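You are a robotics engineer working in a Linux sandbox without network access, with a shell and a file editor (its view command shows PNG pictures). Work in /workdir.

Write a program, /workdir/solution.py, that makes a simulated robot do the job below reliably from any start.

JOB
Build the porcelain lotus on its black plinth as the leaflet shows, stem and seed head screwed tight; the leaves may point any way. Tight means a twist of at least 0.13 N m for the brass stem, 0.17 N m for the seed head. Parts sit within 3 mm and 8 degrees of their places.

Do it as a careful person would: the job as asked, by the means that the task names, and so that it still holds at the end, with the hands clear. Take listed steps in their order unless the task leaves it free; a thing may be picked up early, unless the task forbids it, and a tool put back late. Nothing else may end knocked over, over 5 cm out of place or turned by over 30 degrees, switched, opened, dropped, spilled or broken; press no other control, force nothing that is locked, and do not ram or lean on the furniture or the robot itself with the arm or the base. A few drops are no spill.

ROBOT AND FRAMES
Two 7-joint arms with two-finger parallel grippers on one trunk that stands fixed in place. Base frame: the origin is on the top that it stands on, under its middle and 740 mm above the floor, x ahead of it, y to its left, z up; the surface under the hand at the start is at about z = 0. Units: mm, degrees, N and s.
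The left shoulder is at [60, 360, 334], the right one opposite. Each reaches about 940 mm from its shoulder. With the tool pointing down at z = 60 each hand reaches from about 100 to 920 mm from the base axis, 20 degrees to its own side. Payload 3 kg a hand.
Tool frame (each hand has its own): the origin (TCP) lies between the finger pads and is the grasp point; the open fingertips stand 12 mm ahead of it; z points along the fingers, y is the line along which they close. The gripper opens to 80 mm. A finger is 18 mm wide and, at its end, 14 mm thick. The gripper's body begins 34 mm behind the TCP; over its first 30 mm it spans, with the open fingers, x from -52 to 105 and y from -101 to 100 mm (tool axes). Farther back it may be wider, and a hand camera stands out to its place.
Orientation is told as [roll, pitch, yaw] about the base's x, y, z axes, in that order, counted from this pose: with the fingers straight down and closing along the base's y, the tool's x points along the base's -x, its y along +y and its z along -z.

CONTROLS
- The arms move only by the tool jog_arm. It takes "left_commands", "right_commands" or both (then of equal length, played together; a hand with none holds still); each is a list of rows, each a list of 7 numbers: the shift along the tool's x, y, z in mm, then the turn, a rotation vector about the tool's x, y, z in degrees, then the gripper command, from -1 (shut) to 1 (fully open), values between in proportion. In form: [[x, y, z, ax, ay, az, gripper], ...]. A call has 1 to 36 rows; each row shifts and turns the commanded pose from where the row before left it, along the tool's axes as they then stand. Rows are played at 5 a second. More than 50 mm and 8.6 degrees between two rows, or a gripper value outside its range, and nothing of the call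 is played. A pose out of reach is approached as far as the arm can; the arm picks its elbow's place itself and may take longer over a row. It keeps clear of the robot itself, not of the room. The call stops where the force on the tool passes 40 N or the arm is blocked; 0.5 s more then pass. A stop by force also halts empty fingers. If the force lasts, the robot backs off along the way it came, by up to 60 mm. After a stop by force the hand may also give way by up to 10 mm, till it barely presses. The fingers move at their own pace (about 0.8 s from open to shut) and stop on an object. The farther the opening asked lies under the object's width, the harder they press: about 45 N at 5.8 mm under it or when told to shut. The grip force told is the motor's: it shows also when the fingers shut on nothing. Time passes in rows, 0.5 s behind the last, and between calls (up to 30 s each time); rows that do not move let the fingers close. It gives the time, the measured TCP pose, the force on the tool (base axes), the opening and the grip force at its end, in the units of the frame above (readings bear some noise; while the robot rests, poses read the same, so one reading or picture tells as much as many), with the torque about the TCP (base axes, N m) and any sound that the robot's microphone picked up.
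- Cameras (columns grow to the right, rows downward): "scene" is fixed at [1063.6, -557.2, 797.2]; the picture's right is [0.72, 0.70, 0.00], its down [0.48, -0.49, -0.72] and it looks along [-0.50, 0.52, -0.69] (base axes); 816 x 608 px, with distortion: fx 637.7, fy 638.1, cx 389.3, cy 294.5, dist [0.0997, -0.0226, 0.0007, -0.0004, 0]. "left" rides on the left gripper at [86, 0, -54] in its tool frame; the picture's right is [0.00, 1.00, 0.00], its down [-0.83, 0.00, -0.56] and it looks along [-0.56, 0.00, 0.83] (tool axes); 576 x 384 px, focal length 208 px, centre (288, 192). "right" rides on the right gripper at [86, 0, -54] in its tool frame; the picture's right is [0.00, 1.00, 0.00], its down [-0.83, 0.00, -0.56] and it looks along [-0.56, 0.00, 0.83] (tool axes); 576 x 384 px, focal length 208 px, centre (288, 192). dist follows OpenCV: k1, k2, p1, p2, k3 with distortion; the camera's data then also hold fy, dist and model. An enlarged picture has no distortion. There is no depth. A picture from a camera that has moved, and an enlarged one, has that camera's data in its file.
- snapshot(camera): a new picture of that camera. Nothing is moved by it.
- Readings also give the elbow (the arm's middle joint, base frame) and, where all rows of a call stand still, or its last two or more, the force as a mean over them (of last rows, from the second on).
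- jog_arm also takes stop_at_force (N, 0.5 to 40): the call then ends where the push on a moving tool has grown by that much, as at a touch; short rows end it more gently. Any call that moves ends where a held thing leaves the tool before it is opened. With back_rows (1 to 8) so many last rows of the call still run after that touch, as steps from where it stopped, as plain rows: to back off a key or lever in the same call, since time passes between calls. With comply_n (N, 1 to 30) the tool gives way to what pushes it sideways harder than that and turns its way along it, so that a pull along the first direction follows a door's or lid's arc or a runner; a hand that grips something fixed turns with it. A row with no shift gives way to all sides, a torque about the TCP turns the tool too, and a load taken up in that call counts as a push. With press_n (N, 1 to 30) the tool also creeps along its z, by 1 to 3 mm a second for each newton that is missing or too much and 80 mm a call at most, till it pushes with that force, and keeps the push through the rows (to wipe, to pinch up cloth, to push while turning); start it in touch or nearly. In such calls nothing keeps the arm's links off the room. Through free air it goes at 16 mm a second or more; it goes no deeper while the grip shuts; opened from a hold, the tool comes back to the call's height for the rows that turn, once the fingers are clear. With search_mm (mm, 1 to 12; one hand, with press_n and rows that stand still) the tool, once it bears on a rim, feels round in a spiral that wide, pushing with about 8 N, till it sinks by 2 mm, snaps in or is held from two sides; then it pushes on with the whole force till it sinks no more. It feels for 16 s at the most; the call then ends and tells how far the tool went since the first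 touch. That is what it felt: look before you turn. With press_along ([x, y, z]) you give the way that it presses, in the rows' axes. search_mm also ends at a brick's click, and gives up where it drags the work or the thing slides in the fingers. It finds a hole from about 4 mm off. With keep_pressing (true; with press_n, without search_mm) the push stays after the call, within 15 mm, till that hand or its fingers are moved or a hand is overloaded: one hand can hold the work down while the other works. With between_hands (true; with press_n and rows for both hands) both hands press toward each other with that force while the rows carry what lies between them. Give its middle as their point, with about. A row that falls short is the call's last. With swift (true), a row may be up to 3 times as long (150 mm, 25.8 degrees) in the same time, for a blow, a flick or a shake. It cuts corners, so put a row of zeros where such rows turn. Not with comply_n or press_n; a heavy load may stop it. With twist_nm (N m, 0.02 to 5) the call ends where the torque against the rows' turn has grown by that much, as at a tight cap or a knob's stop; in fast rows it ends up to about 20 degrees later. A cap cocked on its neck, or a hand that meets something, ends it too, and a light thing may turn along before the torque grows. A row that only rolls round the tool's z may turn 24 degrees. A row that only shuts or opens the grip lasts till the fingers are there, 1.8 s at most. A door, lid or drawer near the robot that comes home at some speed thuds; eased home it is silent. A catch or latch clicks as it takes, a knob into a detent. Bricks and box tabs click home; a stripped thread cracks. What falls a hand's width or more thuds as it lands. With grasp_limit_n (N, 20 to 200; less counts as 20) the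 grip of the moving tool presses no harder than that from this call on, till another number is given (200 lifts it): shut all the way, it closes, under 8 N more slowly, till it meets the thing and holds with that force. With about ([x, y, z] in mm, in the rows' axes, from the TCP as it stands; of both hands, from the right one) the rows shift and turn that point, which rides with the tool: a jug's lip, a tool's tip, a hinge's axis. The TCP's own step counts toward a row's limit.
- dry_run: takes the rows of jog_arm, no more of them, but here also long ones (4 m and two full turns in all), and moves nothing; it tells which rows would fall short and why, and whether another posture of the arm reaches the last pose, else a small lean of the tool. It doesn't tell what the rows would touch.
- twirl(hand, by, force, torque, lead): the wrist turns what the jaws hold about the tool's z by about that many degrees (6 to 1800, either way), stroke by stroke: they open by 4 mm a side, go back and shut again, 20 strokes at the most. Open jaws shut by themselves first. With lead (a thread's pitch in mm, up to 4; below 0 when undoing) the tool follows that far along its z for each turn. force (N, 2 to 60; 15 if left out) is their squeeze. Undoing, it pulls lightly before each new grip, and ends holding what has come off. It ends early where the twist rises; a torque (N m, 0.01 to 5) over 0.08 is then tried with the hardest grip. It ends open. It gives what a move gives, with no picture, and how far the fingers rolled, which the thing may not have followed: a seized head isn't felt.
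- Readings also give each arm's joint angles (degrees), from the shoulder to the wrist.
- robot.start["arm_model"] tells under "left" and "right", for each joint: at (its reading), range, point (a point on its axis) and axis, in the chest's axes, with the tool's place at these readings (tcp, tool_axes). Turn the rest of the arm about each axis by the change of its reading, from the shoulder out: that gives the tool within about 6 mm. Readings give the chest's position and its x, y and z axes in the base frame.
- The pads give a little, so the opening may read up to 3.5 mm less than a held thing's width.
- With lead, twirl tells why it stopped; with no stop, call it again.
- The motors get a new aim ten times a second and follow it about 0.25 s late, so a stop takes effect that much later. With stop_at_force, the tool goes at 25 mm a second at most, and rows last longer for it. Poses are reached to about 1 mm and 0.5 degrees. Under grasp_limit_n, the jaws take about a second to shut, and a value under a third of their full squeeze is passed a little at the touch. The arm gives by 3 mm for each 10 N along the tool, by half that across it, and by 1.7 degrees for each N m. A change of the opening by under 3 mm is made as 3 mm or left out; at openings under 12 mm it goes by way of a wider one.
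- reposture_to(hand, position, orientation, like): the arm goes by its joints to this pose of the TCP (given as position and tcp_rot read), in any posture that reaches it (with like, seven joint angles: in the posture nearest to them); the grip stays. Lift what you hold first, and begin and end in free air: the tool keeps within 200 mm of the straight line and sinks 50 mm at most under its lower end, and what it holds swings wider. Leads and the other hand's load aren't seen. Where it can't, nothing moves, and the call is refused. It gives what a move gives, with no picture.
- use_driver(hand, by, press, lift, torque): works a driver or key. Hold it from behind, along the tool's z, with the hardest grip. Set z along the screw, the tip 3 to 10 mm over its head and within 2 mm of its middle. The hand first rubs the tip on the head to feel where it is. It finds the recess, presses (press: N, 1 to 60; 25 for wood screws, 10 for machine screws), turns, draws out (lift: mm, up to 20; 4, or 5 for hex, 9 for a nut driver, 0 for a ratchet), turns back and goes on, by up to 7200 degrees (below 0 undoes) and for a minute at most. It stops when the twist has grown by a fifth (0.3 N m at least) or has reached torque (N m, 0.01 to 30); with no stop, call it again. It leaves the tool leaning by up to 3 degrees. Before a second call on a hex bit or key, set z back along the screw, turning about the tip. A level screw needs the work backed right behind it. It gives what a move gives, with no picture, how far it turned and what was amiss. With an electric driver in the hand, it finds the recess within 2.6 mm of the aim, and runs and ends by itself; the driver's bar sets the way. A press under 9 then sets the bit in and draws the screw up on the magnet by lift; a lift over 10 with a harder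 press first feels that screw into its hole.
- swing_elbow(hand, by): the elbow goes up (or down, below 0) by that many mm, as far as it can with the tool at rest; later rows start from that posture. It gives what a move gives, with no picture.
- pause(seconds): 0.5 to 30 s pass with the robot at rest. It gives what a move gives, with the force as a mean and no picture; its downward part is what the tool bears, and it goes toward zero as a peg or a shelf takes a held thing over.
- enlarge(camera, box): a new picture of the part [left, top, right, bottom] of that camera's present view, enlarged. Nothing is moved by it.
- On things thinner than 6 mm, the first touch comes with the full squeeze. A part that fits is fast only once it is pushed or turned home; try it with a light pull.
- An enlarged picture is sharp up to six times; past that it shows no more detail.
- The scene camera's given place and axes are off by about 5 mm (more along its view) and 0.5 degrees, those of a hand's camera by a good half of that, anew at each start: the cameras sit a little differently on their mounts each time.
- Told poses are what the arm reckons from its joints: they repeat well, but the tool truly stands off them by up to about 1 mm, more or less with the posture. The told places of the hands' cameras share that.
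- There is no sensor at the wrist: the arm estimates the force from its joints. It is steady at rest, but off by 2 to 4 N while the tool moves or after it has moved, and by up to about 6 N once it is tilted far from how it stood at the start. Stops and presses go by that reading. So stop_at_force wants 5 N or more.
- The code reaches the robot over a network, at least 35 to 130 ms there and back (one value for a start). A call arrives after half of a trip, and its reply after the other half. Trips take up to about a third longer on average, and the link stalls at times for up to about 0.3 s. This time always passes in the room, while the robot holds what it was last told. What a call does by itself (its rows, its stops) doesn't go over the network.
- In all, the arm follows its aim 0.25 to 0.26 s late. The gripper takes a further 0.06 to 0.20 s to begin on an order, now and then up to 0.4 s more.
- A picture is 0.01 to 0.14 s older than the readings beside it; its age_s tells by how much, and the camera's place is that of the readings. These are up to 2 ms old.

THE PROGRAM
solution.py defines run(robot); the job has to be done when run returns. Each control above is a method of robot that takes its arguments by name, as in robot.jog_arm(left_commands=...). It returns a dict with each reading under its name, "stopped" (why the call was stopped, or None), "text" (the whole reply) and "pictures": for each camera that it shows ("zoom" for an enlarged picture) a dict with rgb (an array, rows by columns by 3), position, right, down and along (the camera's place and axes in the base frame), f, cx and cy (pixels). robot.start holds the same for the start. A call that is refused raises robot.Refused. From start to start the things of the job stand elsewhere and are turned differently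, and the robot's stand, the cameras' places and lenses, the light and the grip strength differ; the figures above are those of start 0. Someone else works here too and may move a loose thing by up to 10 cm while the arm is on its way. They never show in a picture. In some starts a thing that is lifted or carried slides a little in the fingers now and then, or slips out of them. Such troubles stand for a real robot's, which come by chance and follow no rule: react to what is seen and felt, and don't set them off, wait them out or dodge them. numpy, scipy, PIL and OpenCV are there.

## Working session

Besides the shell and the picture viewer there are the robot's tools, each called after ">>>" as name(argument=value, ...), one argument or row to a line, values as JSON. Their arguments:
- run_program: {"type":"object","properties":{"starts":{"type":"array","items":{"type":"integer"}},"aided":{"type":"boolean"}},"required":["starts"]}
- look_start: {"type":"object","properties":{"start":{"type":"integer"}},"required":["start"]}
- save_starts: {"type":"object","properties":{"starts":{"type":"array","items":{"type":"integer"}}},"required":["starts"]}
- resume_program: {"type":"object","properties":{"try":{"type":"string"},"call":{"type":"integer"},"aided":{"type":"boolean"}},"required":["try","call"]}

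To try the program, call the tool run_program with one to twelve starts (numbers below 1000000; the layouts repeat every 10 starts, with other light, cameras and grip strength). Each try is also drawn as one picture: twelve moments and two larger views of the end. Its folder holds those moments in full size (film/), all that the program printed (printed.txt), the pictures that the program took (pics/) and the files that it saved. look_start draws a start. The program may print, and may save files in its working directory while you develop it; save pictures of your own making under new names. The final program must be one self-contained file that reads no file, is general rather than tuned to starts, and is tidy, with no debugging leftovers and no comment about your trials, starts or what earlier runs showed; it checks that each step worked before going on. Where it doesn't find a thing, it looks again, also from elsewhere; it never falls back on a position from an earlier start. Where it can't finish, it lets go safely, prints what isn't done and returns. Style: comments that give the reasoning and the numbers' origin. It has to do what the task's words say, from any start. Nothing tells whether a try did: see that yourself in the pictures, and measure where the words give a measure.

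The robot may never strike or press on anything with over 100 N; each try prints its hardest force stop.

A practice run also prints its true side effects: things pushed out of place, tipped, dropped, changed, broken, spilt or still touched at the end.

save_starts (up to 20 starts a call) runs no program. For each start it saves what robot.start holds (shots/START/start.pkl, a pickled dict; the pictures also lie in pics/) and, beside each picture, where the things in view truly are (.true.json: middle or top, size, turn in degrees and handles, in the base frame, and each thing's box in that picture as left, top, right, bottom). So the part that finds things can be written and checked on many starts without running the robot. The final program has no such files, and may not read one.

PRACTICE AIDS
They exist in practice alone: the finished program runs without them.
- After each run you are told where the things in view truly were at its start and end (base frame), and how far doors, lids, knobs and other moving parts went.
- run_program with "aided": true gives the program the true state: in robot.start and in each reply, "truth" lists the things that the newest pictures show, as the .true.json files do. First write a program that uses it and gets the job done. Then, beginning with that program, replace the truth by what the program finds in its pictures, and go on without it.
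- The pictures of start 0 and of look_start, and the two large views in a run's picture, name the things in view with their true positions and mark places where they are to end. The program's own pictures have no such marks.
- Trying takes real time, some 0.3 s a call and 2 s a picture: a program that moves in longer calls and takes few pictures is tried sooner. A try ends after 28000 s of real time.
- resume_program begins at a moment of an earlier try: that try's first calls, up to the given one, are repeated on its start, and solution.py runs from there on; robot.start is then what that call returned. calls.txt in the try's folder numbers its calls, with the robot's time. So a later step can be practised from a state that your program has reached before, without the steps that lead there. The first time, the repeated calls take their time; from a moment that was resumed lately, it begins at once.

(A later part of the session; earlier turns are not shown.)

```bash
cd /workdir/work; sed -n 1,420p src/job.py
```

```text
# ---------------------------------------------------------------- the job

@dataclass
class Grip:
    height: float           # of the TCP over the part's underside; the fingertips stay off its petals or stalk
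    pitches: tuple          # of the hand against the part's axis, best first
    width: float            # what the jaws read on it
    opening: float          # for the approach
    force: float = 200      # no limit


PUSH = 22       # N on the plinth, which then bears more twist than the pads can give
FIRM = 32       # N; the pads then slip on the stem's foot or the seed head at about twice the twist asked for
# At a pitch of 40 degrees the stem passes the palm, so low parts can be brought near their seats.
GRIPS = {STEM: Grip(155, (0, 40), 8, 30), BEAD: Grip(17.5, (40, 25, 0), 17, 32),
         LARGE_LEAF: Grip(17.5, (40, 25, 0), 17, 32), SMALL_LEAF: Grip(17.5, (40, 25, 0), 17, 32),
         SEPALS: Grip(17.5, (0, 20, 40), 17, 26), WIDEST: Grip(20, (0, 14, -22), 17, 25),
         WIDE: Grip(20.5, (0, 14, -22), 17, 25), NARROW: Grip(22.5, (0, 14, -22), 17, 24),
         SMALLEST: Grip(26, (0, 20, 45), 57, 70, 20),       # too tight for fingers inside: by two opposite tips
         SEED_HEAD: Grip(24, (0, 40, -22), 26, 40, FIRM)}

ORDER = (STEM, BEAD, LARGE_LEAF, BEAD, SMALL_LEAF, BEAD, SEPALS, WIDEST, WIDE, NARROW, SMALLEST, SEED_HEAD)
PETAL_YAWS = {SEPALS: 90, WIDEST: 0, WIDE: 22.5, NARROW: 90, SMALLEST: 0}      # the leaflet's view from above
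DRAG = {SEPALS: 1, WIDEST: 2, WIDE: 3, NARROW: 4, SMALLEST: 5}      # degrees that the seed head takes them along
TURNS, LEAD = {STEM: 4, SEED_HEAD: 6}, 1.25        # from resting on the thread to its stop; M8
FIRST_TURN = 45     # degrees that make a thread catch, so that the part can be let go
TIP_TOP = PLINTH_TOP + STEM_LENGTH
SURE = 0.36         # a part that is there scores 0.45 to 0.9, a wrong guess about 0.25
SHOULDER = TIP_TOP - 13.5       # where the thread ends and the full rod begins
PECKS = [0.75 * np.sqrt(k) * heading(137.5 * k) for k in range(20)]     # a sunflower's spiral, 1.3 mm apart


class Lotus:
    def __init__(self, robot):
        self.hands = [Hand(robot, 'right'), Hand(robot, 'left')]
        self.plinth, self.stack = None, []      # the stack lists the parts that sit

    def other(self, hand):
        return self.hands[hand is self.hands[0]]

    @property
    def level(self):
        """The height at which the next part belongs."""
        return PLINTH_TOP + sum(part.kind.height for part in self.stack)

    def wanted_yaw(self, kind):
        """The leaves point ahead, which leaves both sides free for a hand to hold the plinth."""
        return 0 if kind in LEAVES else wrap(self.plinth.yaw, 90) + PETAL_YAWS[kind] + DRAG[kind]

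    def in_flower(self, points):
        """How many of these points come within 12 mm of the stem or of a part on it."""
        near, z = np.zeros(points.shape[:-1], bool), points[..., 2]
        for part in self.stack:
            kind, base = part.kind, part.place[2]
            radius = kind.size if kind in LEAVES else kind.reach
            middle = self.plinth.place + (kind.reach - radius) * heading(part.yaw)
            within = np.hypot(points[..., 0] - middle[0], points[..., 1] - middle[1]) < radius + 12
            near |= within & (z > base - 12) & (z < base + kind.top + 12)
        return near.sum()

    # ------------------------------------------------ finding

    def fit_plinth(self, view, near):
        """Updates the plinth's pose from a view from the side, where the flower hides little of it."""
        places = near * [1, 1, 0] + grid(steps(33, 3), steps(33, 3), [0])[:, None]
        place, axes = best_pose(PLINTH.shape[::2], [view], places, spins(90, 4), 2.5)
        plinth = Part(PLINTH, *refine(PLINTH.shape, [view], place, axes, FLAT, UP, (4, 3, 2, 1.5, 1, 1)))
        if plinth.score([view]) > 0.42:     # with one side right it scores 0.35, with two hidden 0.45
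            self.plinth = plinth
        return self.plinth is plinth

    def find_plinth(self, hand, survey):
        return any(self.fit_plinth(hand.zoom(spot, 110), spot[0]) for _, spot in survey.spots(PLINTH)[:2])

    def surveys(self, lookout):
        """What both hands see from this lookout."""
        for hand in self.hands:
            hand.to_lookout()
        surveys = {}
        for hand in self.hands:
            hand.to_lookout(lookout)
            surveys[hand] = hand.survey()
        return surveys

    def find(self, kind):
        """Such a part, the hand on its side, and that hand's survey."""
        for lookout in LOOKOUTS:
            surveys = self.surveys(lookout)
            if lookout is LOOKOUTS[0] or self.plinth is None:
                any(self.find_plinth(*pair) for pair in surveys.items())
            if self.plinth is None:
                continue
            spots = [(merit, spot, hand) for hand in self.hands for merit, spot in surveys[hand].spots(kind)
                     if (spot.mean(0) - self.plinth.place)[1] * hand.side > -20 and not self.on_flower(spot[0], surveys[hand].view.eye)]
            if kind in PETAL_YAWS:          # having slipped out, it may lie on the flower
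                spots.append((0, self.plinth.at(self.level + 22) + [[0, -45, 0], [0, 45, 0]], self.hands[LOOKOUTS.index(lookout) % 2]))
            for _, spot, hand in sorted(spots, key=lambda found: -found[0]):
                self.other(hand).to_lookout()
                views = hand.stereo(spot, kind.reach + 22 - 0.5 * kind.size * (kind in LEAVES))
                score, part = recognise(kind, views, spot, surveys[hand].table)
                if score > SURE and (np.hypot(*(part.place - self.plinth.place)[:2]) > 12 or part.place[2] > self.level):
                    return hand, part, surveys[hand]
        raise Setback(f'no {kind.name} is to be seen')

    def on_flower(self, spot, eye):
        """Whether the line of sight to this spot passes the parts that are on the stem."""
        sight = np.linspace(spot, eye, 60)
        sight = sight[sight[:, 2] < self.level]
        return len(self.stack) > 1 and np.hypot(*(sight - self.plinth.place)[:, :2].T).min() < 30

    # ------------------------------------------------ picking up

    def grasps(self, part):
        """TCP poses that hold the part so that it can go on the stem, each with a cost."""
        grip, kind = GRIPS[part.kind], part.kind
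        if part.tilt > 60:      # on its side: from above, with its top toward the camera
            R = attitude(np.degrees(np.arctan2(-part.axes[1, 2], -part.axes[0, 2])))
            if kind is BEAD:
                return [(0, part.at(9) + 3 * UP, turn(UP, way) @ R) for way in (0, 180)]
            R = righting(R[:, 0], part.axes[:, 2]) @ R
            return [(abs(length - 95), part.at(length) - 4 * R[:, 2], R) for length in (95, 80, 110)]
        yaws = (part.yaw + steps(30, 10) if kind in LEAVES else           # the blade lies under the hand
                part.yaw + np.arange(30, 360, 60) if kind is SMALLEST else np.arange(0, 360, 10))
        return [(100 * rank + 0.6 * abs(yaw - part.yaw) * (kind in LEAVES),
                 part.at(grip.height + 0.1 * abs(pitch) * (kind in PETAL_YAWS)),
                 righting(UP, part.axes[:, 2]) @ attitude(yaw, pitch))
                for rank, pitch in enumerate(grip.pitches) for yaw in yaws]

    def choose_grasp(self, hand, part, survey, avoid):
        """The grasp in reach whose way in and out is the clearest, with the wrist well inside its
        range. Near the flower that way may have to pass outward of it."""
        points, choices = hand_points(GRIPS[part.kind].opening), []
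        radial = (part.at(part.kind.height) - self.plinth.place) * [1, 1, 0]
        distance = np.linalg.norm(radial)
        outs = [0 * UP] + [way * radial / distance for way in (55, 110) if self.stack and 12 < distance < 190]
        for (cost, p, R), out in product(self.grasps(part), outs):
            back, lifts = -60 * R[:, 2], out + np.outer([14, 70, 130], UP)
            body = p + np.array([0 * UP, back / 3, back, back + out, *lifts])[:, None] + points @ R.T
            yaw, lean = hand.split(R)
            bearing = np.degrees(np.arctan2(p[1] - 360 * hand.side, p[0] - 60))        # from the shoulder
            wrist = aloft(p + back + out) - 210 * R[:, 2] - [60, 360 * hand.side, 334]
            cost += 100 * max(abs(yaw - bearing + 45 * hand.side) - 140, 0)            # joint 7: 164 either way
            cost += 100 * max(np.linalg.norm(wrist) - 735, 0)                          # stretched at 780
            cost += 3 * survey.crowding(body[:5], part).sum() + 0.2 * abs(yaw - 0.8 * lean[1] * hand.side)
            cost += 50 * self.in_flower(body) + 200 * self.in_flower(part.points + lifts[:, None]) + np.linalg.norm(out)
            cost += 300 * sum(abs(wrap(yaw - before)) < 15 for before in avoid)
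            choices.append((cost, p, R, out))
        for _, p, R, out in sorted(choices, key=lambda choice: choice[0])[:60]:
            before = p - 60 * R[:, 2]
            if hand.reaches((aloft(before + out), R), (before + out, R), (p, R), (aloft(p + out), R)):
                return p, R, out
        raise Setback(f'the {part.kind.name} is out of reach')

    def line_up(self, hand, part, survey, avoid):
        """Brings the open hand before the part and looks again: someone may have moved it meanwhile."""
        hand.opening, tried = GRIPS[part.kind].opening, list(avoid)
        for _ in range(3):
            hand.rise()
            p, R, out = self.choose_grasp(hand, part, survey, tried)
            avoid.append(hand.split(R)[0])
            hand.come_down(p - 60 * R[:, 2], R, out)
            view = hand.zoom(part.points, 10)
            seen = from_near_by(view, part)
            if seen.score([view]) < SURE:
                break
            if seen.axes[:, 2] @ part.axes[:, 2] < 0 and part.kind is BEAD:
                seen = seen.reversed()
            if seen.axes[:, 2] @ part.axes[:, 2] > np.cos(np.radians(6)):
                turned = righting(part.axes[:, 2], seen.axes[:, 2])
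                return seen, seen.place + turned @ (p - part.place), turned @ R
            part = seen
        raise Setback(f'the {part.kind.name} is no longer where it was')

    def pick_up(self, hand, part, survey, avoid):
        kind, grip = part.kind, GRIPS[part.kind]
        seen, p, R = self.line_up(hand, part, survey, avoid)
        hand.move((p - 35 * R[:, 2], R))
        if not (hand.go((p - 3 * R[:, 2], R), stop_at_force=10) and hand.settle(p, R)):
            hand.go((p - 60 * R[:, 2], R), step=20)
            raise Setback(f'something is in the way to the {kind.name}')

        hand.grip(0, grasp_limit_n=grip.force)
        if kind in BOWLS:       # nearly shut, the fingers reach deeper into it and get more of the hub
            hand.grip(hand.width + 3.5)
            hand.go((hand.p + (grip.height - 17) * R[:, 2], R), stop_at_force=6)
            hand.grip(0)
        if abs(hand.width - grip.width) > 4:
            hand.let_go()
            raise Setback(f'the jaws did not close on the {kind.name}')
        if kind is BEAD and seen.axes[:, 2] @ R[:, 0] < -0.9:
            seen = seen.reversed()
        hand.held, hand.source = seen.seen_from(hand.p, hand.R), (hand.p, hand.R, hand.outward)
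        hand.held.place[1] -= hand.held.at(-hand.held.place @ hand.held.axes[:, 2])[1]      # the jaws centre it
        hand.move((hand.p + 14 * UP, hand.R), step=10)
        hand.rise()

    def put_back(self, hand):
        """Sets the held part down where it came from; the stem, whose peg is hard to meet, on the plinth."""
        p, R, out = hand.source
        if hand.held.kind is STEM:
            R = hand.upright(0)
            p = self.plinth.at(PLINTH_TOP - 5) + [0, 33 * hand.side, 0] - R @ hand.held.place
        hand.rise()
        hand.come_down(p + (14 if out.any() else 35) * UP, R, out)
        for _ in range(3):
            if hand.go((p, R), stop_at_force=7) or 'blocked' not in hand.reply['stopped']:
                break
        hand.let_go()

    # ------------------------------------------------ threading

    def threading_axes(self, hand):
        """Tool axes that hold the part upright and turned as it is to sit."""
        kind = hand.held.kind
        yaw = 0.8 * hand.pitch_needed * hand.side + FIRST_TURN / 2 * (kind in TURNS)      # a leaning hand comes from its own side
        if kind in LEAVES or kind in PETAL_YAWS:
            yaw += wrap(self.wanted_yaw(kind) - hand.held.moved(0, hand.upright(yaw)).yaw, kind.period)
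        return hand.upright(yaw)

    def sight_post(self, hand):
        """The foot of the upright through the stud or the stem's tip, as this hand sees it."""
        shape, base = (TIP, PLINTH_TOP * UP) if self.stack else (STUD, 0 * UP)
        view = hand.zoom(self.plinth.place + base + shape[0, 2] * UP, 22)
        places = self.plinth.place + base + grid(steps(8, 0.8), steps(8, 0.8), [0])
        place, axes = refine(shape, [view], *best_pose(shape, [view], places, LEVEL, 0.7), FLAT, reaches=(1, 1, 0.6, 0.4))
        if scores(shape, [view], place[None], LEVEL, 0.3)[0] > SURE:
            return place - base

    def approach(self, hand, top):
        """Looks at the post from 60 mm aside, where the held part does not hide it, then hovers over it."""
        for lookout in LOOKOUTS:
            R = self.threading_axes(hand)
            yaw = hand.split(R)[0]
            aside, steep = 60 * heading(yaw), attitude(yaw, min(hand.pitch_needed, 40))
            hand.move((aloft(self.plinth.place + aside), steep), step=35)
            hand.look_in_hand()
            hover = (top + 12) * UP - R @ hand.held.place
            hand.move((self.plinth.place + aside + hover, steep))
            post = self.sight_post(hand)
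            if post is not None:
                self.plinth.place = post
                hand.move((post + hover, R))
                return
            hand.rise()         # the plinth may have been moved
            hand.move((np.array([500, 330 * hand.side, TRAVEL + 60]), steep))
            self.other(hand).to_lookout(lookout)
            self.find_plinth(self.other(hand), self.other(hand).survey())
            self.other(hand).to_lookout()
        raise Setback('the top of the stem is not to be seen')

    def feel_foot(self, hand):
        """Touches the stud beside the foot's hole, which tells how far the stem hangs from the hand."""
        p, R = hand.p, hand.R
        hand.move((p + 6.5 * R[:, 1], R))
        if not hand.go((hand.p - 22 * UP, R), stop_at_force=7):
            hand.held.place = hand.held.at(STUD_TOP - hand.held.moved(hand.p, hand.R).place[2])
        hand.move((hand.p + 8 * UP, R), (p * [1, 1, 0] + (hand.p[2] + 8) * UP, R))

    def lowest_base(self, hand):
        """How low the held part can be brought: onto its seat, unless the stem's tip meets the
        hand or the hand meets the parts below before that."""
        kind = hand.held.kind
        if kind in TURNS:
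            return self.level + TURNS[kind] * LEAD - 0.5 * (kind is SEED_HEAD)
        body = (hand_points(hand.width) - hand.held.place) @ hand.held.axes
        radius, below = np.hypot(body[:, 0], body[:, 1]), self.stack[-1].kind
        tops = self.level + (below.top - below.height) * (below is not STEM)
        return max(self.level, tops + 4 - body[radius > kind.size, 2].min(), TIP_TOP + 4 - body[radius < 6, 2].min(initial=TIP_TOP))

    def peck(self, hand, p, R, ledge, spread):
        """Lowers the held part, whose underside is at z = 0 for the TCP place p, past this ledge. Where
        it catches there, it is lifted and tried again in a spiral. Gives the p at which it went by."""
        lowest, above = self.lowest_base(hand), ledge + 4
        for tried in p + spread * np.array(PECKS):
            hand.settle(tried + above * UP, R)
            arrived = hand.go((tried + (lowest - 3 * (hand.held.kind in TURNS)) * UP, R), stop_at_force=7)
            base = hand.p[2] - p[2]
            if arrived or base < max((ledge + lowest) / 2, ledge - 7):
                return tried
            above = base + 3
            hand.move((hand.p + 3 * UP, R))

    def thread(self, hand):
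        """Brings the held part down over the stud or the stem. These take it only from about 1 mm
        off, and the stem's shoulder from half that."""
        kind = hand.held.kind
        top = TIP_TOP if self.stack else STUD_TOP
        for _ in range(3):
            self.approach(hand, top)
            if kind is STEM:
                self.feel_foot(hand)
            hand.look_in_hand()
            R = self.threading_axes(hand)
            p = self.plinth.place - R @ hand.held.place
            passed = self.peck(hand, p, R, top, 1)
            if passed is not None and kind not in TURNS and hand.p[2] - p[2] > SHOULDER - 2.5:
                passed = self.peck(hand, passed, R, SHOULDER, 0.45)
            if passed is not None:
                return
            hand.move((hand.p * [1, 1, 0] + (p[2] + top + 12) * UP, R), step=10)
        raise Setback(f'the {kind.name} does not go on')

    def put_on(self, hand, part, survey, avoid):
        kind = part.kind
        self.pick_up(hand, part, survey, avoid)
        self.thread(hand)
        if kind in TURNS:
            self.plinth.place = hand.held.moved(hand.p, hand.R).place * [1, 1, 0]
            hand.swivel(self.plinth.place, FIRST_TURN, FIRST_TURN * LEAD / 360)
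        hand.let_go(5 if kind in BOWLS else 8)

    def side_view(self, hand, wanted):
        """A view of the plinth and the stem, in which heights show against the plinth."""
        R = turn([1, 0, 0], -30 * hand.side) @ attitude(0, 20)
        hand.opening = 80.0
        hand.move((self.plinth.place + [-20, 230 * hand.side, 370] - R @ hand.lens_place, R))
        return hand.zoom(np.vstack([self.plinth.points, wanted.points, self.plinth.at(TIP_TOP + 25)]), 12)

    def inspect(self, hand, kind, level):
        """The pose of such a part on the stem, at this level or above; None if neither hand sees it there."""
        for hand in (hand, self.other(hand)):
            self.other(hand).to_lookout()
            view = self.side_view(hand, Part(kind, self.plinth.at(level), np.eye(3)))
            if not self.fit_plinth(view, self.plinth.place):
                any(self.find_plinth(*pair) for pair in self.surveys(LOOKOUTS[0]).items())
                continue
            heights = np.arange(level - 6, level + 14 if kind in TURNS else TIP_TOP, 1.5)
            places = self.plinth.place + grid(steps(1, 1), [0], heights)[:, None]
            pose = best_pose(kind.shape[::2], [view], places, spins(kind.period, 4), 1.2)
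            pose = refine(kind.shape, [view], *pose, np.eye(3)[::2], UP if kind.period else ())
            if kind in PETAL_YAWS:          # the leaves' weight tilts the loose rings by 4 degrees
                pose = refine(kind.shape, [view], *pose, np.eye(3)[::2], np.eye(3))
            if Part(kind, *pose).score([view]) > SURE:
                return Part(kind, *pose)

    def turn_ring(self, hand, ring, degrees):
        """Turns a seated ring clockwise. The smallest is taken by two tips. The stem keeps the hand
        from the others' hubs, so the fingers go down on both sides of one petal and take it along."""
        kind, grip = ring.kind, GRIPS[ring.kind]
        yaw = 75 * hand.side + wrap(ring.yaw - 75 * hand.side, kind.period)
        if kind is SMALLEST:
            hand.opening = grip.opening
            hand.come_down(ring.at(grip.height + 25), attitude(yaw - 90 * hand.side))
            hand.move((ring.at(grip.height), hand.R), stop_at_force=8)
            hand.grip(0, grasp_limit_n=grip.force)
            hand.roll(degrees)
            hand.let_go()
            return
        R = attitude(yaw, 22 * (kind is SEPALS))        # so low down, the camera has to lean away from the stem
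        tip, play = ring.at(kind.top) + (kind.reach - 4) * heading(yaw), np.sign(degrees) * 80 / kind.reach     # 1.4 mm
        hand.opening = np.radians(kind.period) * kind.reach - 18        # from notch to notch, less a finger
        hand.come_down(tip + 18 * UP, R)
        hand.go((tip - UP, R), stop_at_force=6)
        hand.move((hand.p + UP, R))
        hand.swivel(ring.place, degrees + play)
        hand.swivel(ring.place, -play)
        hand.rise()

    def true_up(self, hand):
        """Sees to it that the topmost ring is turned as in the leaflet, which shows best from above."""
        kind = self.stack[-1].kind
        for _ in range(4):
            near = self.plinth.at(self.level - kind.height)
            hand.opening = 80.0
            hand.move(hand.camera_at(self.plinth.at(TRAVEL + 125), 34))
            view = hand.zoom(near + kind.top * UP, kind.reach + 10)
            places = near + grid(steps(6, 1.5), steps(6, 1.5), [0])[:, None]
            pose = best_pose(kind.shape, [view], places, spins(kind.period, 3), 1.2)
            ring = Part(kind, *refine(kind.shape, [view], *pose, FLAT, UP))
            error = wrap(ring.yaw - self.wanted_yaw(kind), kind.period)
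            if ring.score([view]) < SURE or abs(error) < 4:
                return
            self.turn_ring(hand, ring, error)
        print(f'The {kind.name} may be left turned by {error:.0f} degrees')

    # ------------------------------------------------ screwing

    def hold_plinth(self, hand):
        """The plinth is loose and would turn along. Both fingertips press on it, far apart, with the
        hand lying low under the other one: near the middle, or as near as the petals let the camera."""
        hand.opening, known = 68.0, self.plinth.place
        hand.move((self.plinth.at(210) + 150 * heading(90 * hand.side), attitude(90 * hand.side, 69)))
        if not self.fit_plinth(hand.zoom(self.plinth.points, 25), known):
            raise Setback('the plinth is no longer where it was')
        if np.linalg.norm(self.plinth.place - known) < 9:       # within what this view can tell
            self.plinth.place = known
        yaw, near = 80 * hand.side + wrap(self.plinth.yaw - 80 * hand.side, 90), 55 if self.stack else 28
        hand.move(*[(self.plinth.at(z) + r * heading(yaw), attitude(yaw, 69)) for r, z in ((150, 170), (95, 80), (near, 52))])
        hand.outward = 58 * heading(yaw) + 90 * UP      # back the same way, clear of the leaves
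        hand.go((hand.p - 18 * UP, hand.R), stop_at_force=8)
        self.keep_pressing(hand, hand.reply)

    def keep_pressing(self, hand, reply):
        """Takes up the push on the plinth unless this reply shows it: an overload ends it."""
        for _ in range(4):
            if reply[hand.name + '_force'][2] > 0.7 * PUSH:
                return
            hand.play([[0] * 6] * 6, press_n=PUSH, press_along=[float(v) for v in -UP @ hand.R], keep_pressing=True)
            reply = hand.reply
        raise Setback('the plinth cannot be held')

    def stroke(self, hand, part, degrees, sink):
        """Grips the part from above, turns it, and looks where it then stands."""
        grip, R = GRIPS[part.kind], attitude(135 - 85 * hand.side)      # 270 degrees from joint 7's other end
        hand.settle(part.at(grip.height), R)
        self.keep_pressing(self.other(hand), hand.reply)
        hand.grip(0, grasp_limit_n=FIRM)
        if abs(hand.width - grip.width) > 4:
            raise Setback(f'the jaws did not close on the {part.kind.name}')
        hand.roll(degrees, sink)
        hand.grip(grip.width + 14)
        hand.roll(-degrees)
        return hand.look_at(Part(part.kind, part.at(-sink), part.axes))

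    def screw(self, hand, kind, height):
        """Screws the part down by this height, and then tight."""
        helper, grip, R = self.other(hand), GRIPS[kind], attitude(135 - 85 * hand.side)
        self.hold_plinth(helper)
```

```bash
cd /workdir/work; sed -n 420,530p src/job.py; cat src/motion.py src/hand.py
```

```text
        self.hold_plinth(helper)
        part = Part(kind, self.plinth.at(self.level + height), np.eye(3))
        hand.opening = grip.width + 30
        hand.move((aloft(part.place) + 10 * UP, R))
        hand.move((part.at(grip.height), R), stop_at_force=10)
        part = hand.look_at(part)
        count = int(np.ceil((360 * height / LEAD + 25) / 270))
        for _ in range(count):
            part = self.stroke(hand, part, (360 * height / LEAD + 25) / count, height / count)
        if kind is STEM:
            hand.rise()
            self.tighten_foot(hand, part.place * [1, 1, 0], helper.split(helper.R)[0] + 180 * hand.side + 12)
        else:
            self.tighten_head(hand, part)
            hand.rise()
        self.release_plinth(helper)

    def release_plinth(self, hand):
        hand.move((hand.p + 12 * UP, hand.R))
        hand.let_go()

    def tighten_foot(self, hand, post, yaw):
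        """The pads slip on the 8 mm rod at about the twist asked for; on the 24 mm foot they give more."""
        R = attitude(yaw, 68)
        p, back = post + (PLINTH_TOP + 16) * UP + 6.5 * heading(yaw), 45 * heading(yaw)
        hand.opening = 36.0
        hand.move((aloft(p + 2.7 * back), R), (p + back + 40 * UP, R), (p + back, R))
        hand.move((p + back / 20, R), stop_at_force=12)
        for _ in range(3):
            hand.settle(p, R)
            self.keep_pressing(self.other(hand), hand.reply)
            hand.grip(0, grasp_limit_n=FIRM)
            if abs(hand.width - 24) > 4:
                raise Setback("the jaws did not close on the stem's foot")
            hand.swivel(post, 24)
            hand.grip(36)
        hand.move((p, R), (p + back, R), (p + back + 40 * UP, R), (aloft(p + 2.7 * back), R))

    def tighten_head(self, hand, head):
        """The wrist's torque is too rough a gauge. The head is tight, and the stem with it, once
        the seeds stand still while the pads slip round it."""
        for _ in range(12):
            before, head = head, self.stroke(hand, head, 22, 0)
            followed = wrap(before.yaw - head.yaw - 11, SEED_HEAD.period) + 11
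            if followed < 3:
                return
            if followed > 12:
                head = self.stroke(hand, head, 180, 0.3)
        raise Setback('the seed head does not come tight')

    # ------------------------------------------------ the whole

    def add(self, kind):
        """Puts the next part on. After each attempt, what is seen on the stem decides how to go on."""
        hand, part, avoid = self.hands[0], None, []
        for _ in range(8):
            done = kind not in TURNS
            try:
                if part is None:
                    hand, loose, survey = self.find(kind)
                    if self.stack and self.stack[-1].kind in PETAL_YAWS and loose.place[2] < self.level - 40:
                        self.true_up(hand)      # only now, as a part that slips out may turn it
                    self.put_on(hand, loose, survey, avoid)
                elif kind not in TURNS:     # it hangs on the stem
                    self.put_on(hand, part, self.surveys(LOOKOUTS[0])[hand], avoid)
                if kind in TURNS:
                    height = part.place[2] - self.level + 0.5 if part else (TURNS[kind] - FIRST_TURN / 360) * LEAD
                    self.screw(hand, kind, max(height, 0))
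                    done = True
            except Setback as setback:
                print(setback)
                self.clear_hands()
            if self.plinth is None:
                break
            part = self.inspect(hand, kind, self.level)
            if done and part and abs(part.place[2] - self.level) < (2.5 if kind in TURNS else 4):
                self.stack.append(part)
                return
        raise Setback(f'the {kind.name} could not be brought to its place')

    def clear_hands(self):
        """Puts down what is held and takes both hands out of the way, whatever happens meanwhile."""
        for hand in 3 * self.hands:
            try:
                if hand.held:
                    self.put_back(hand)
                elif hand.reply[hand.name + '_force'][2] > 0.5 * PUSH:
                    self.release_plinth(hand)
                if hand.p[2] < TRAVEL - 5:
                    hand.let_go()
                hand.to_lookout()
            except Setback as setback:
                print(setback)

    def build(self):
        for hand in self.hands:
            hand.calibrate()
        for kind in ORDER:
            self.add(kind)


def run(robot):
    lotus = Lotus(robot)
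    try:
        lotus.build()
    except (Setback, robot.Refused) as reason:
        print('Stopped:', reason)
        print('Not done:', ', '.join(kind.name for kind in ORDER[len(lotus.stack):]))
    lotus.clear_hands()
import time
from dataclasses import dataclass
from itertools import product

import numpy as np
import cv2
from scipy.spatial.transform import Rotation

UP = np.array([0.0, 0.0, 1.0])
DOWNWARD = np.diag([-1.0, 1.0, -1.0])       # the tool's axes at roll = pitch = yaw = 0


def turn(axis, degrees):
    return Rotation.from_rotvec(np.radians(degrees) * np.asarray(axis, float)).as_matrix()


def heading(degrees):
    """The level unit vector at this angle from the base's x."""
    return np.array([np.cos(np.radians(degrees)), np.sin(np.radians(degrees)), 0.0])


def wrap(angle, period=360.0):
    return (angle + period / 2) % period - period / 2


def righting(a, b):
    """The least rotation that turns direction a into direction b."""
    axis = np.cross(a, b)
    return turn(axis / (np.linalg.norm(axis) + 1e-12), np.degrees(np.arctan2(np.linalg.norm(axis), a @ b)))


def attitude(yaw, pitch=0.0):
    """Tool axes. With pitch > 0 the hand comes in from heading(yaw), camera on top."""
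    return turn(UP, yaw) @ turn([0, 1, 0], pitch) @ DOWNWARD


class Arm:
    def __init__(self, robot, name):
        self.robot, self.name = robot, name
        self.side = 1 if name == 'left' else -1
        self.opening = 80.0
        self.read(robot.start)

    def read(self, reply):
        self.reply = reply
        self.p = np.array(reply[self.name + '_position'], float)
        self.R = Rotation.from_euler('xyz', reply[self.name + '_tcp_rot'], degrees=True).as_matrix() @ DOWNWARD
        self.width = reply[self.name + '_width']

    def commands(self, rows):
        return {self.name + '_commands': [[float(v) for v in (*row, self.opening / 40 - 1)] for row in rows]}

    def play(self, rows, **options):
        """Plays rows of shift and turn; tells whether all of them ran."""
        for i in range(0, len(rows), 36):
            self.read(self.robot.jog_arm(**self.commands(rows[i:i + 36]), **options))
            if self.reply['stopped']:
                return False
        return True

    def split(self, R):
        """Yaw and lean of the tool. The yaw is counted within the last joint's range, whose
        middle lies about 75 degrees toward the other arm."""
        x, y, z, w = Rotation.from_matrix(R @ DOWNWARD).as_quat()
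        middle = -75 * self.side
        yaw = middle + wrap(2 * np.degrees(np.arctan2(z, w)) - middle)
        return yaw, Rotation.from_matrix(turn(UP, -yaw) @ R @ DOWNWARD).as_rotvec(degrees=True)

    def rows(self, poses, step, swing):
        """Straight lines through the poses (position, axes), at most `step` mm and `swing` degrees a row."""
        rows, p, R = [], self.p, self.R
        for goal_p, goal_R in poses:
            start, (yaw0, lean0), (yaw1, lean1) = p, self.split(R), self.split(goal_R)
            angle = np.hypot(yaw1 - yaw0, np.linalg.norm(lean1 - lean0))
            count = int(max(np.linalg.norm(goal_p - start) / step, angle / swing)) + 1
            for f in np.arange(1, count + 1) / count:
                next_p = start + f * (goal_p - start)
                next_R = turn(UP, yaw0 + f * (yaw1 - yaw0)) @ turn(lean0 + f * (lean1 - lean0), 1) @ DOWNWARD
                rows.append([*(R.T @ (next_p - p)), *Rotation.from_matrix(R.T @ next_R).as_rotvec(degrees=True)])
                p, R = next_p, next_R
        return rows

    def go(self, *poses, step=45.0, **options):
        return self.play(self.rows(poses, step, 8), **options)

    def reaches(self, *poses):
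        return 'every row is in reach' in self.robot.dry_run(**self.commands(self.rows(poses, 120, 24)))['text']

    def settle(self, p, R):
        """A long move ends about 1 mm off; short ones take most of that away."""
        for _ in range(3):
            if not self.go((p, R)):
                return False
            if np.linalg.norm(self.p - p) < 0.45:
                break
        return True

    def grip(self, opening, **options):
        self.opening = float(np.clip(opening, 0, 80))
        self.play([[0] * 6], **options)

    def roll(self, degrees, advance=0.0):
        """Turns about the tool's z (clockwise from above) while advancing along it."""
        count = int(abs(degrees) / 23.5) + 1
        return self.play([[0, 0, advance / count, 0, 0, degrees / count]] * count)


# ---------------------------------------------------------------- a hand with its camera

class Setback(Exception):
    """A step did not work."""


def hand_points(opening):
    """Points that fill the hand (tool frame), from boxes measured on its pictures."""
    w = opening / 2
    boxes = [((-9, 9), (w, w + 14), (-10, 9)), ((-9, 9), (w + 4, w + 28), (-35, -10)),      # finger
             ((-18, 18), (0, 101), (-107, -35)), ((-52, -18), (0, 17), (-81, -44)),         # palm, box on its back
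             ((-40, 40), (0, 40), (-200, -107)), ((80, 108), (0, 13), (-80, -50))]          # wrist, camera
    stalk = np.linspace([29, 0, -88], [80, 0, -67], 20)
    half = np.vstack([stalk] + [grid(*[np.linspace(a, b, int((b - a) / 6) + 2) for a, b in box]) for box in boxes])
    return np.vstack([half, half * [1, -1, 1]])


TRAVEL = 255.0      # TCP height that carries any part over the stem's tip (211) and the stem over any part
LOOKOUTS = [(500, 330, 470, 22), (400, 330, 430, 34), (600, 330, 380, 16), (480, 520, 400, 22), (480, 150, 400, 22)]


def aloft(point):
    return point + max(TRAVEL - point[2], 0) * UP


class Hand(Arm):
    """A lookout is a camera place (x, y on the hand's own side, z) and the hand's pitch. The
    first one shows that whole side of the table and is out of the other hand's way."""

    def __init__(self, robot, name):
        super().__init__(robot, name)
        self.mount = np.zeros(6)
        self.held = self.source = None      # the part in the tool's frame; the grasp that picked it up
        self.outward = np.zeros(3)          # the way out from under the flower
        told = View(robot.start['pictures'][name], self.mount)
        self.lens_place, self.lens_axes = self.R.T @ (told.eye - self.p), self.R.T @ told.axes
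        self.f, self.centre = told.f, told.centre

    def play(self, rows, **options):
        complete = super().play(rows, **options)
        if self.held and (self.width < 3 or 'left the tool' in (self.reply['stopped'] or '')):
            kind, self.held = self.held.kind, None
            raise Setback(f'the {kind.name} slipped out')
        return complete

    def move(self, *poses, **options):
        """As go, but it has to arrive. After a press, or with the arm folded up, a call may end short."""
        for _ in range(3):
            if not self.go(*poses, **options) and 'force' in self.reply['stopped']:
                break
            if np.linalg.norm(self.p - poses[-1][0]) < 4:
                return
            if not self.reply['stopped']:
                poses = poses[-1:]
        raise Setback(f'the {self.name} hand did not get through: {self.reply["stopped"]}')

    def camera_at(self, place, pitch):
        R = attitude(0, pitch)
        return place - R @ self.lens_place, R

    def to_lookout(self, lookout=LOOKOUTS[0]):
        x, y, z, pitch = lookout
        pose = self.camera_at(np.array([x, y * self.side, z]), pitch)
        if np.linalg.norm(pose[0] - self.p) > 5:
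            self.opening = 80.0
            self.move(pose)

    def picture(self, box=None):
        """The camera's picture, whole or enlarged. Its told place gives the tool's pose anew."""
        time.sleep(0.4)         # the arm still creeps when a move returns
        if box is None:
            picture = self.robot.snapshot(camera=self.name)['pictures'][self.name]
        else:
            picture = self.robot.enlarge(camera=self.name, box=[int(v) for v in box])['pictures']['zoom']
        self.R = np.column_stack([picture['right'], picture['down'], picture['along']]) @ self.lens_axes.T
        self.p = picture['position'] - self.R @ self.lens_place
        return picture

    def calibrate(self):
        for lookout in LOOKOUTS:
            self.to_lookout(lookout)
            self.mount, score = mount_error(self.picture([144, 192, 432, 384]), self.p, self.R, self.opening)
            if score > 0.6:
                return
        raise Setback(f'the {self.name} camera does not show its fingers')

    def survey(self):
        return Survey(View(self.picture(), self.mount))

    def zoom(self, points, margin):
        """An enlarged view of these points and so many mm around them."""
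        around = np.reshape(points, (-1, 1, 3)) + margin * np.vstack([np.eye(3), -np.eye(3)])
        q = ((around.reshape(-1, 3) - self.p) @ self.R - self.lens_place) @ self.lens_axes - self.mount[:3]
        pixels = self.centre + self.f * q[:, :2] / np.maximum(q[:, 2:], 1)
        low, high = pixels.min(0), pixels.max(0)
        half = np.clip(np.ceil(max((high - low) / [6, 4])), 16, 96) * np.array([3, 2])      # from 1 to 6 times
        middle = np.clip(np.round((low + high) / 2), half, [576, 384] - half)
        return View(self.picture([*(middle - half), *(middle + half)]), self.mount)

    def stereo(self, points, margin):
        """Two views from 140 mm apart, with the fingers at travelling height. The arm cannot fold
        to bring the camera nearer than x = 340, so from there it looks back."""
        x, y, z = points.mean(0)
        views, pitch = [], np.interp(x, [290, 390], [45, 20])
        for dy in (70, -70) if self.p[1] > y else (-70, 70):
            self.move(self.camera_at(np.array([max(x - 50, 340), y + dy, max(TRAVEL + 95, z + 210)]), pitch))
            views.append(self.zoom(points, margin))
        return views

    def come_down(self, p, R, outward=np.zeros(3)):
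        """From travelling height to this pose, straight down at `outward` from it and then inward."""
        self.move((aloft(p + outward), R))
        self.outward = outward
        self.move((p + outward, R), (p, R))

    def rise(self):
        """Up to travelling height."""
        clear, self.outward = self.p + self.outward, np.zeros(3)
        if self.p[2] < TRAVEL - 5:
            self.move((clear, self.R), (aloft(clear), self.R))

    def let_go(self, gap=8):
        """Opens by this much and draws back along the fingers."""
        self.held = None
        self.grip(self.width + gap)
        self.move((self.p - 40 * self.R[:, 2], self.R), step=25)
        self.rise()

    def swivel(self, centre, degrees, advance=0.0):
        """Turns clockwise (from above) about the upright through centre, sinking by advance."""
        fractions = np.linspace(0, 1, int(abs(degrees) / 7.5) + 2)[1:]
        return self.go(*[(centre + turn(UP, -f * degrees) @ (self.p - centre) - f * advance * UP,
                          turn(UP, -f * degrees) @ self.R) for f in fractions])

    def look_in_hand(self):
        """Finds how the held part sits now: it may have slid or turned between the pads."""
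        kind = self.held.kind
        shown = Part(LEAF_HUB if kind in LEAVES else kind, self.held.place, self.held.axes)     # the palm hides the blade
        view = self.zoom(shown.moved(self.p, self.R).points, 8)
        was = shown.moved(self.p, self.R)
        score, part = stem_in_hand(view, was, self.p, self.R) if kind is STEM else part_in_hand(view, was, self.R)
        if score < 0.75 * SURE:        # the hand hides some of it
            raise Setback(f'the {kind.name} cannot be made out in the hand')
        self.held = Part(kind, part.place, part.axes).seen_from(self.p, self.R)

    def look_at(self, near):
        """The stem or the seed head between the open fingers. The stem's thread would mislead the
        fit from here, so it is left out, and the stem's height is taken as given."""
        kind, view = ROD if near.kind is STEM else near.kind, self.zoom(near.points, 8)
        places = near.place + grid(steps(9, 1), steps(9, 1), [0])[:, None]
        place, axes = best_pose(kind.shape[::2], [view], places, spins(kind.period, 4), 1.2)
        part = Part(kind, *refine(kind.shape, [view], place, axes, *((FLAT, ()) if kind is ROD else (np.eye(3), UP))))
        if part.score([view]) < SURE:
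            raise Setback(f'the {kind.name} is no longer where it was')
        return Part(near.kind, part.place, part.axes)

    @property
    def pitch_needed(self):
        """The hand's pitch at which the held part stands upright."""
        return np.degrees(np.arctan2(self.held.axes[0, 2], -self.held.axes[2, 2]))

    def upright(self, yaw):
        """Tool axes near this yaw that hold the part upright."""
        axis = self.held.axes[:, 2]
        if axis[2] < -np.cos(np.radians(1.5)):      # within what the fit can tell
            return attitude(yaw)
        R = attitude(yaw, self.pitch_needed)
        return righting(R @ axis, UP) @ R
```

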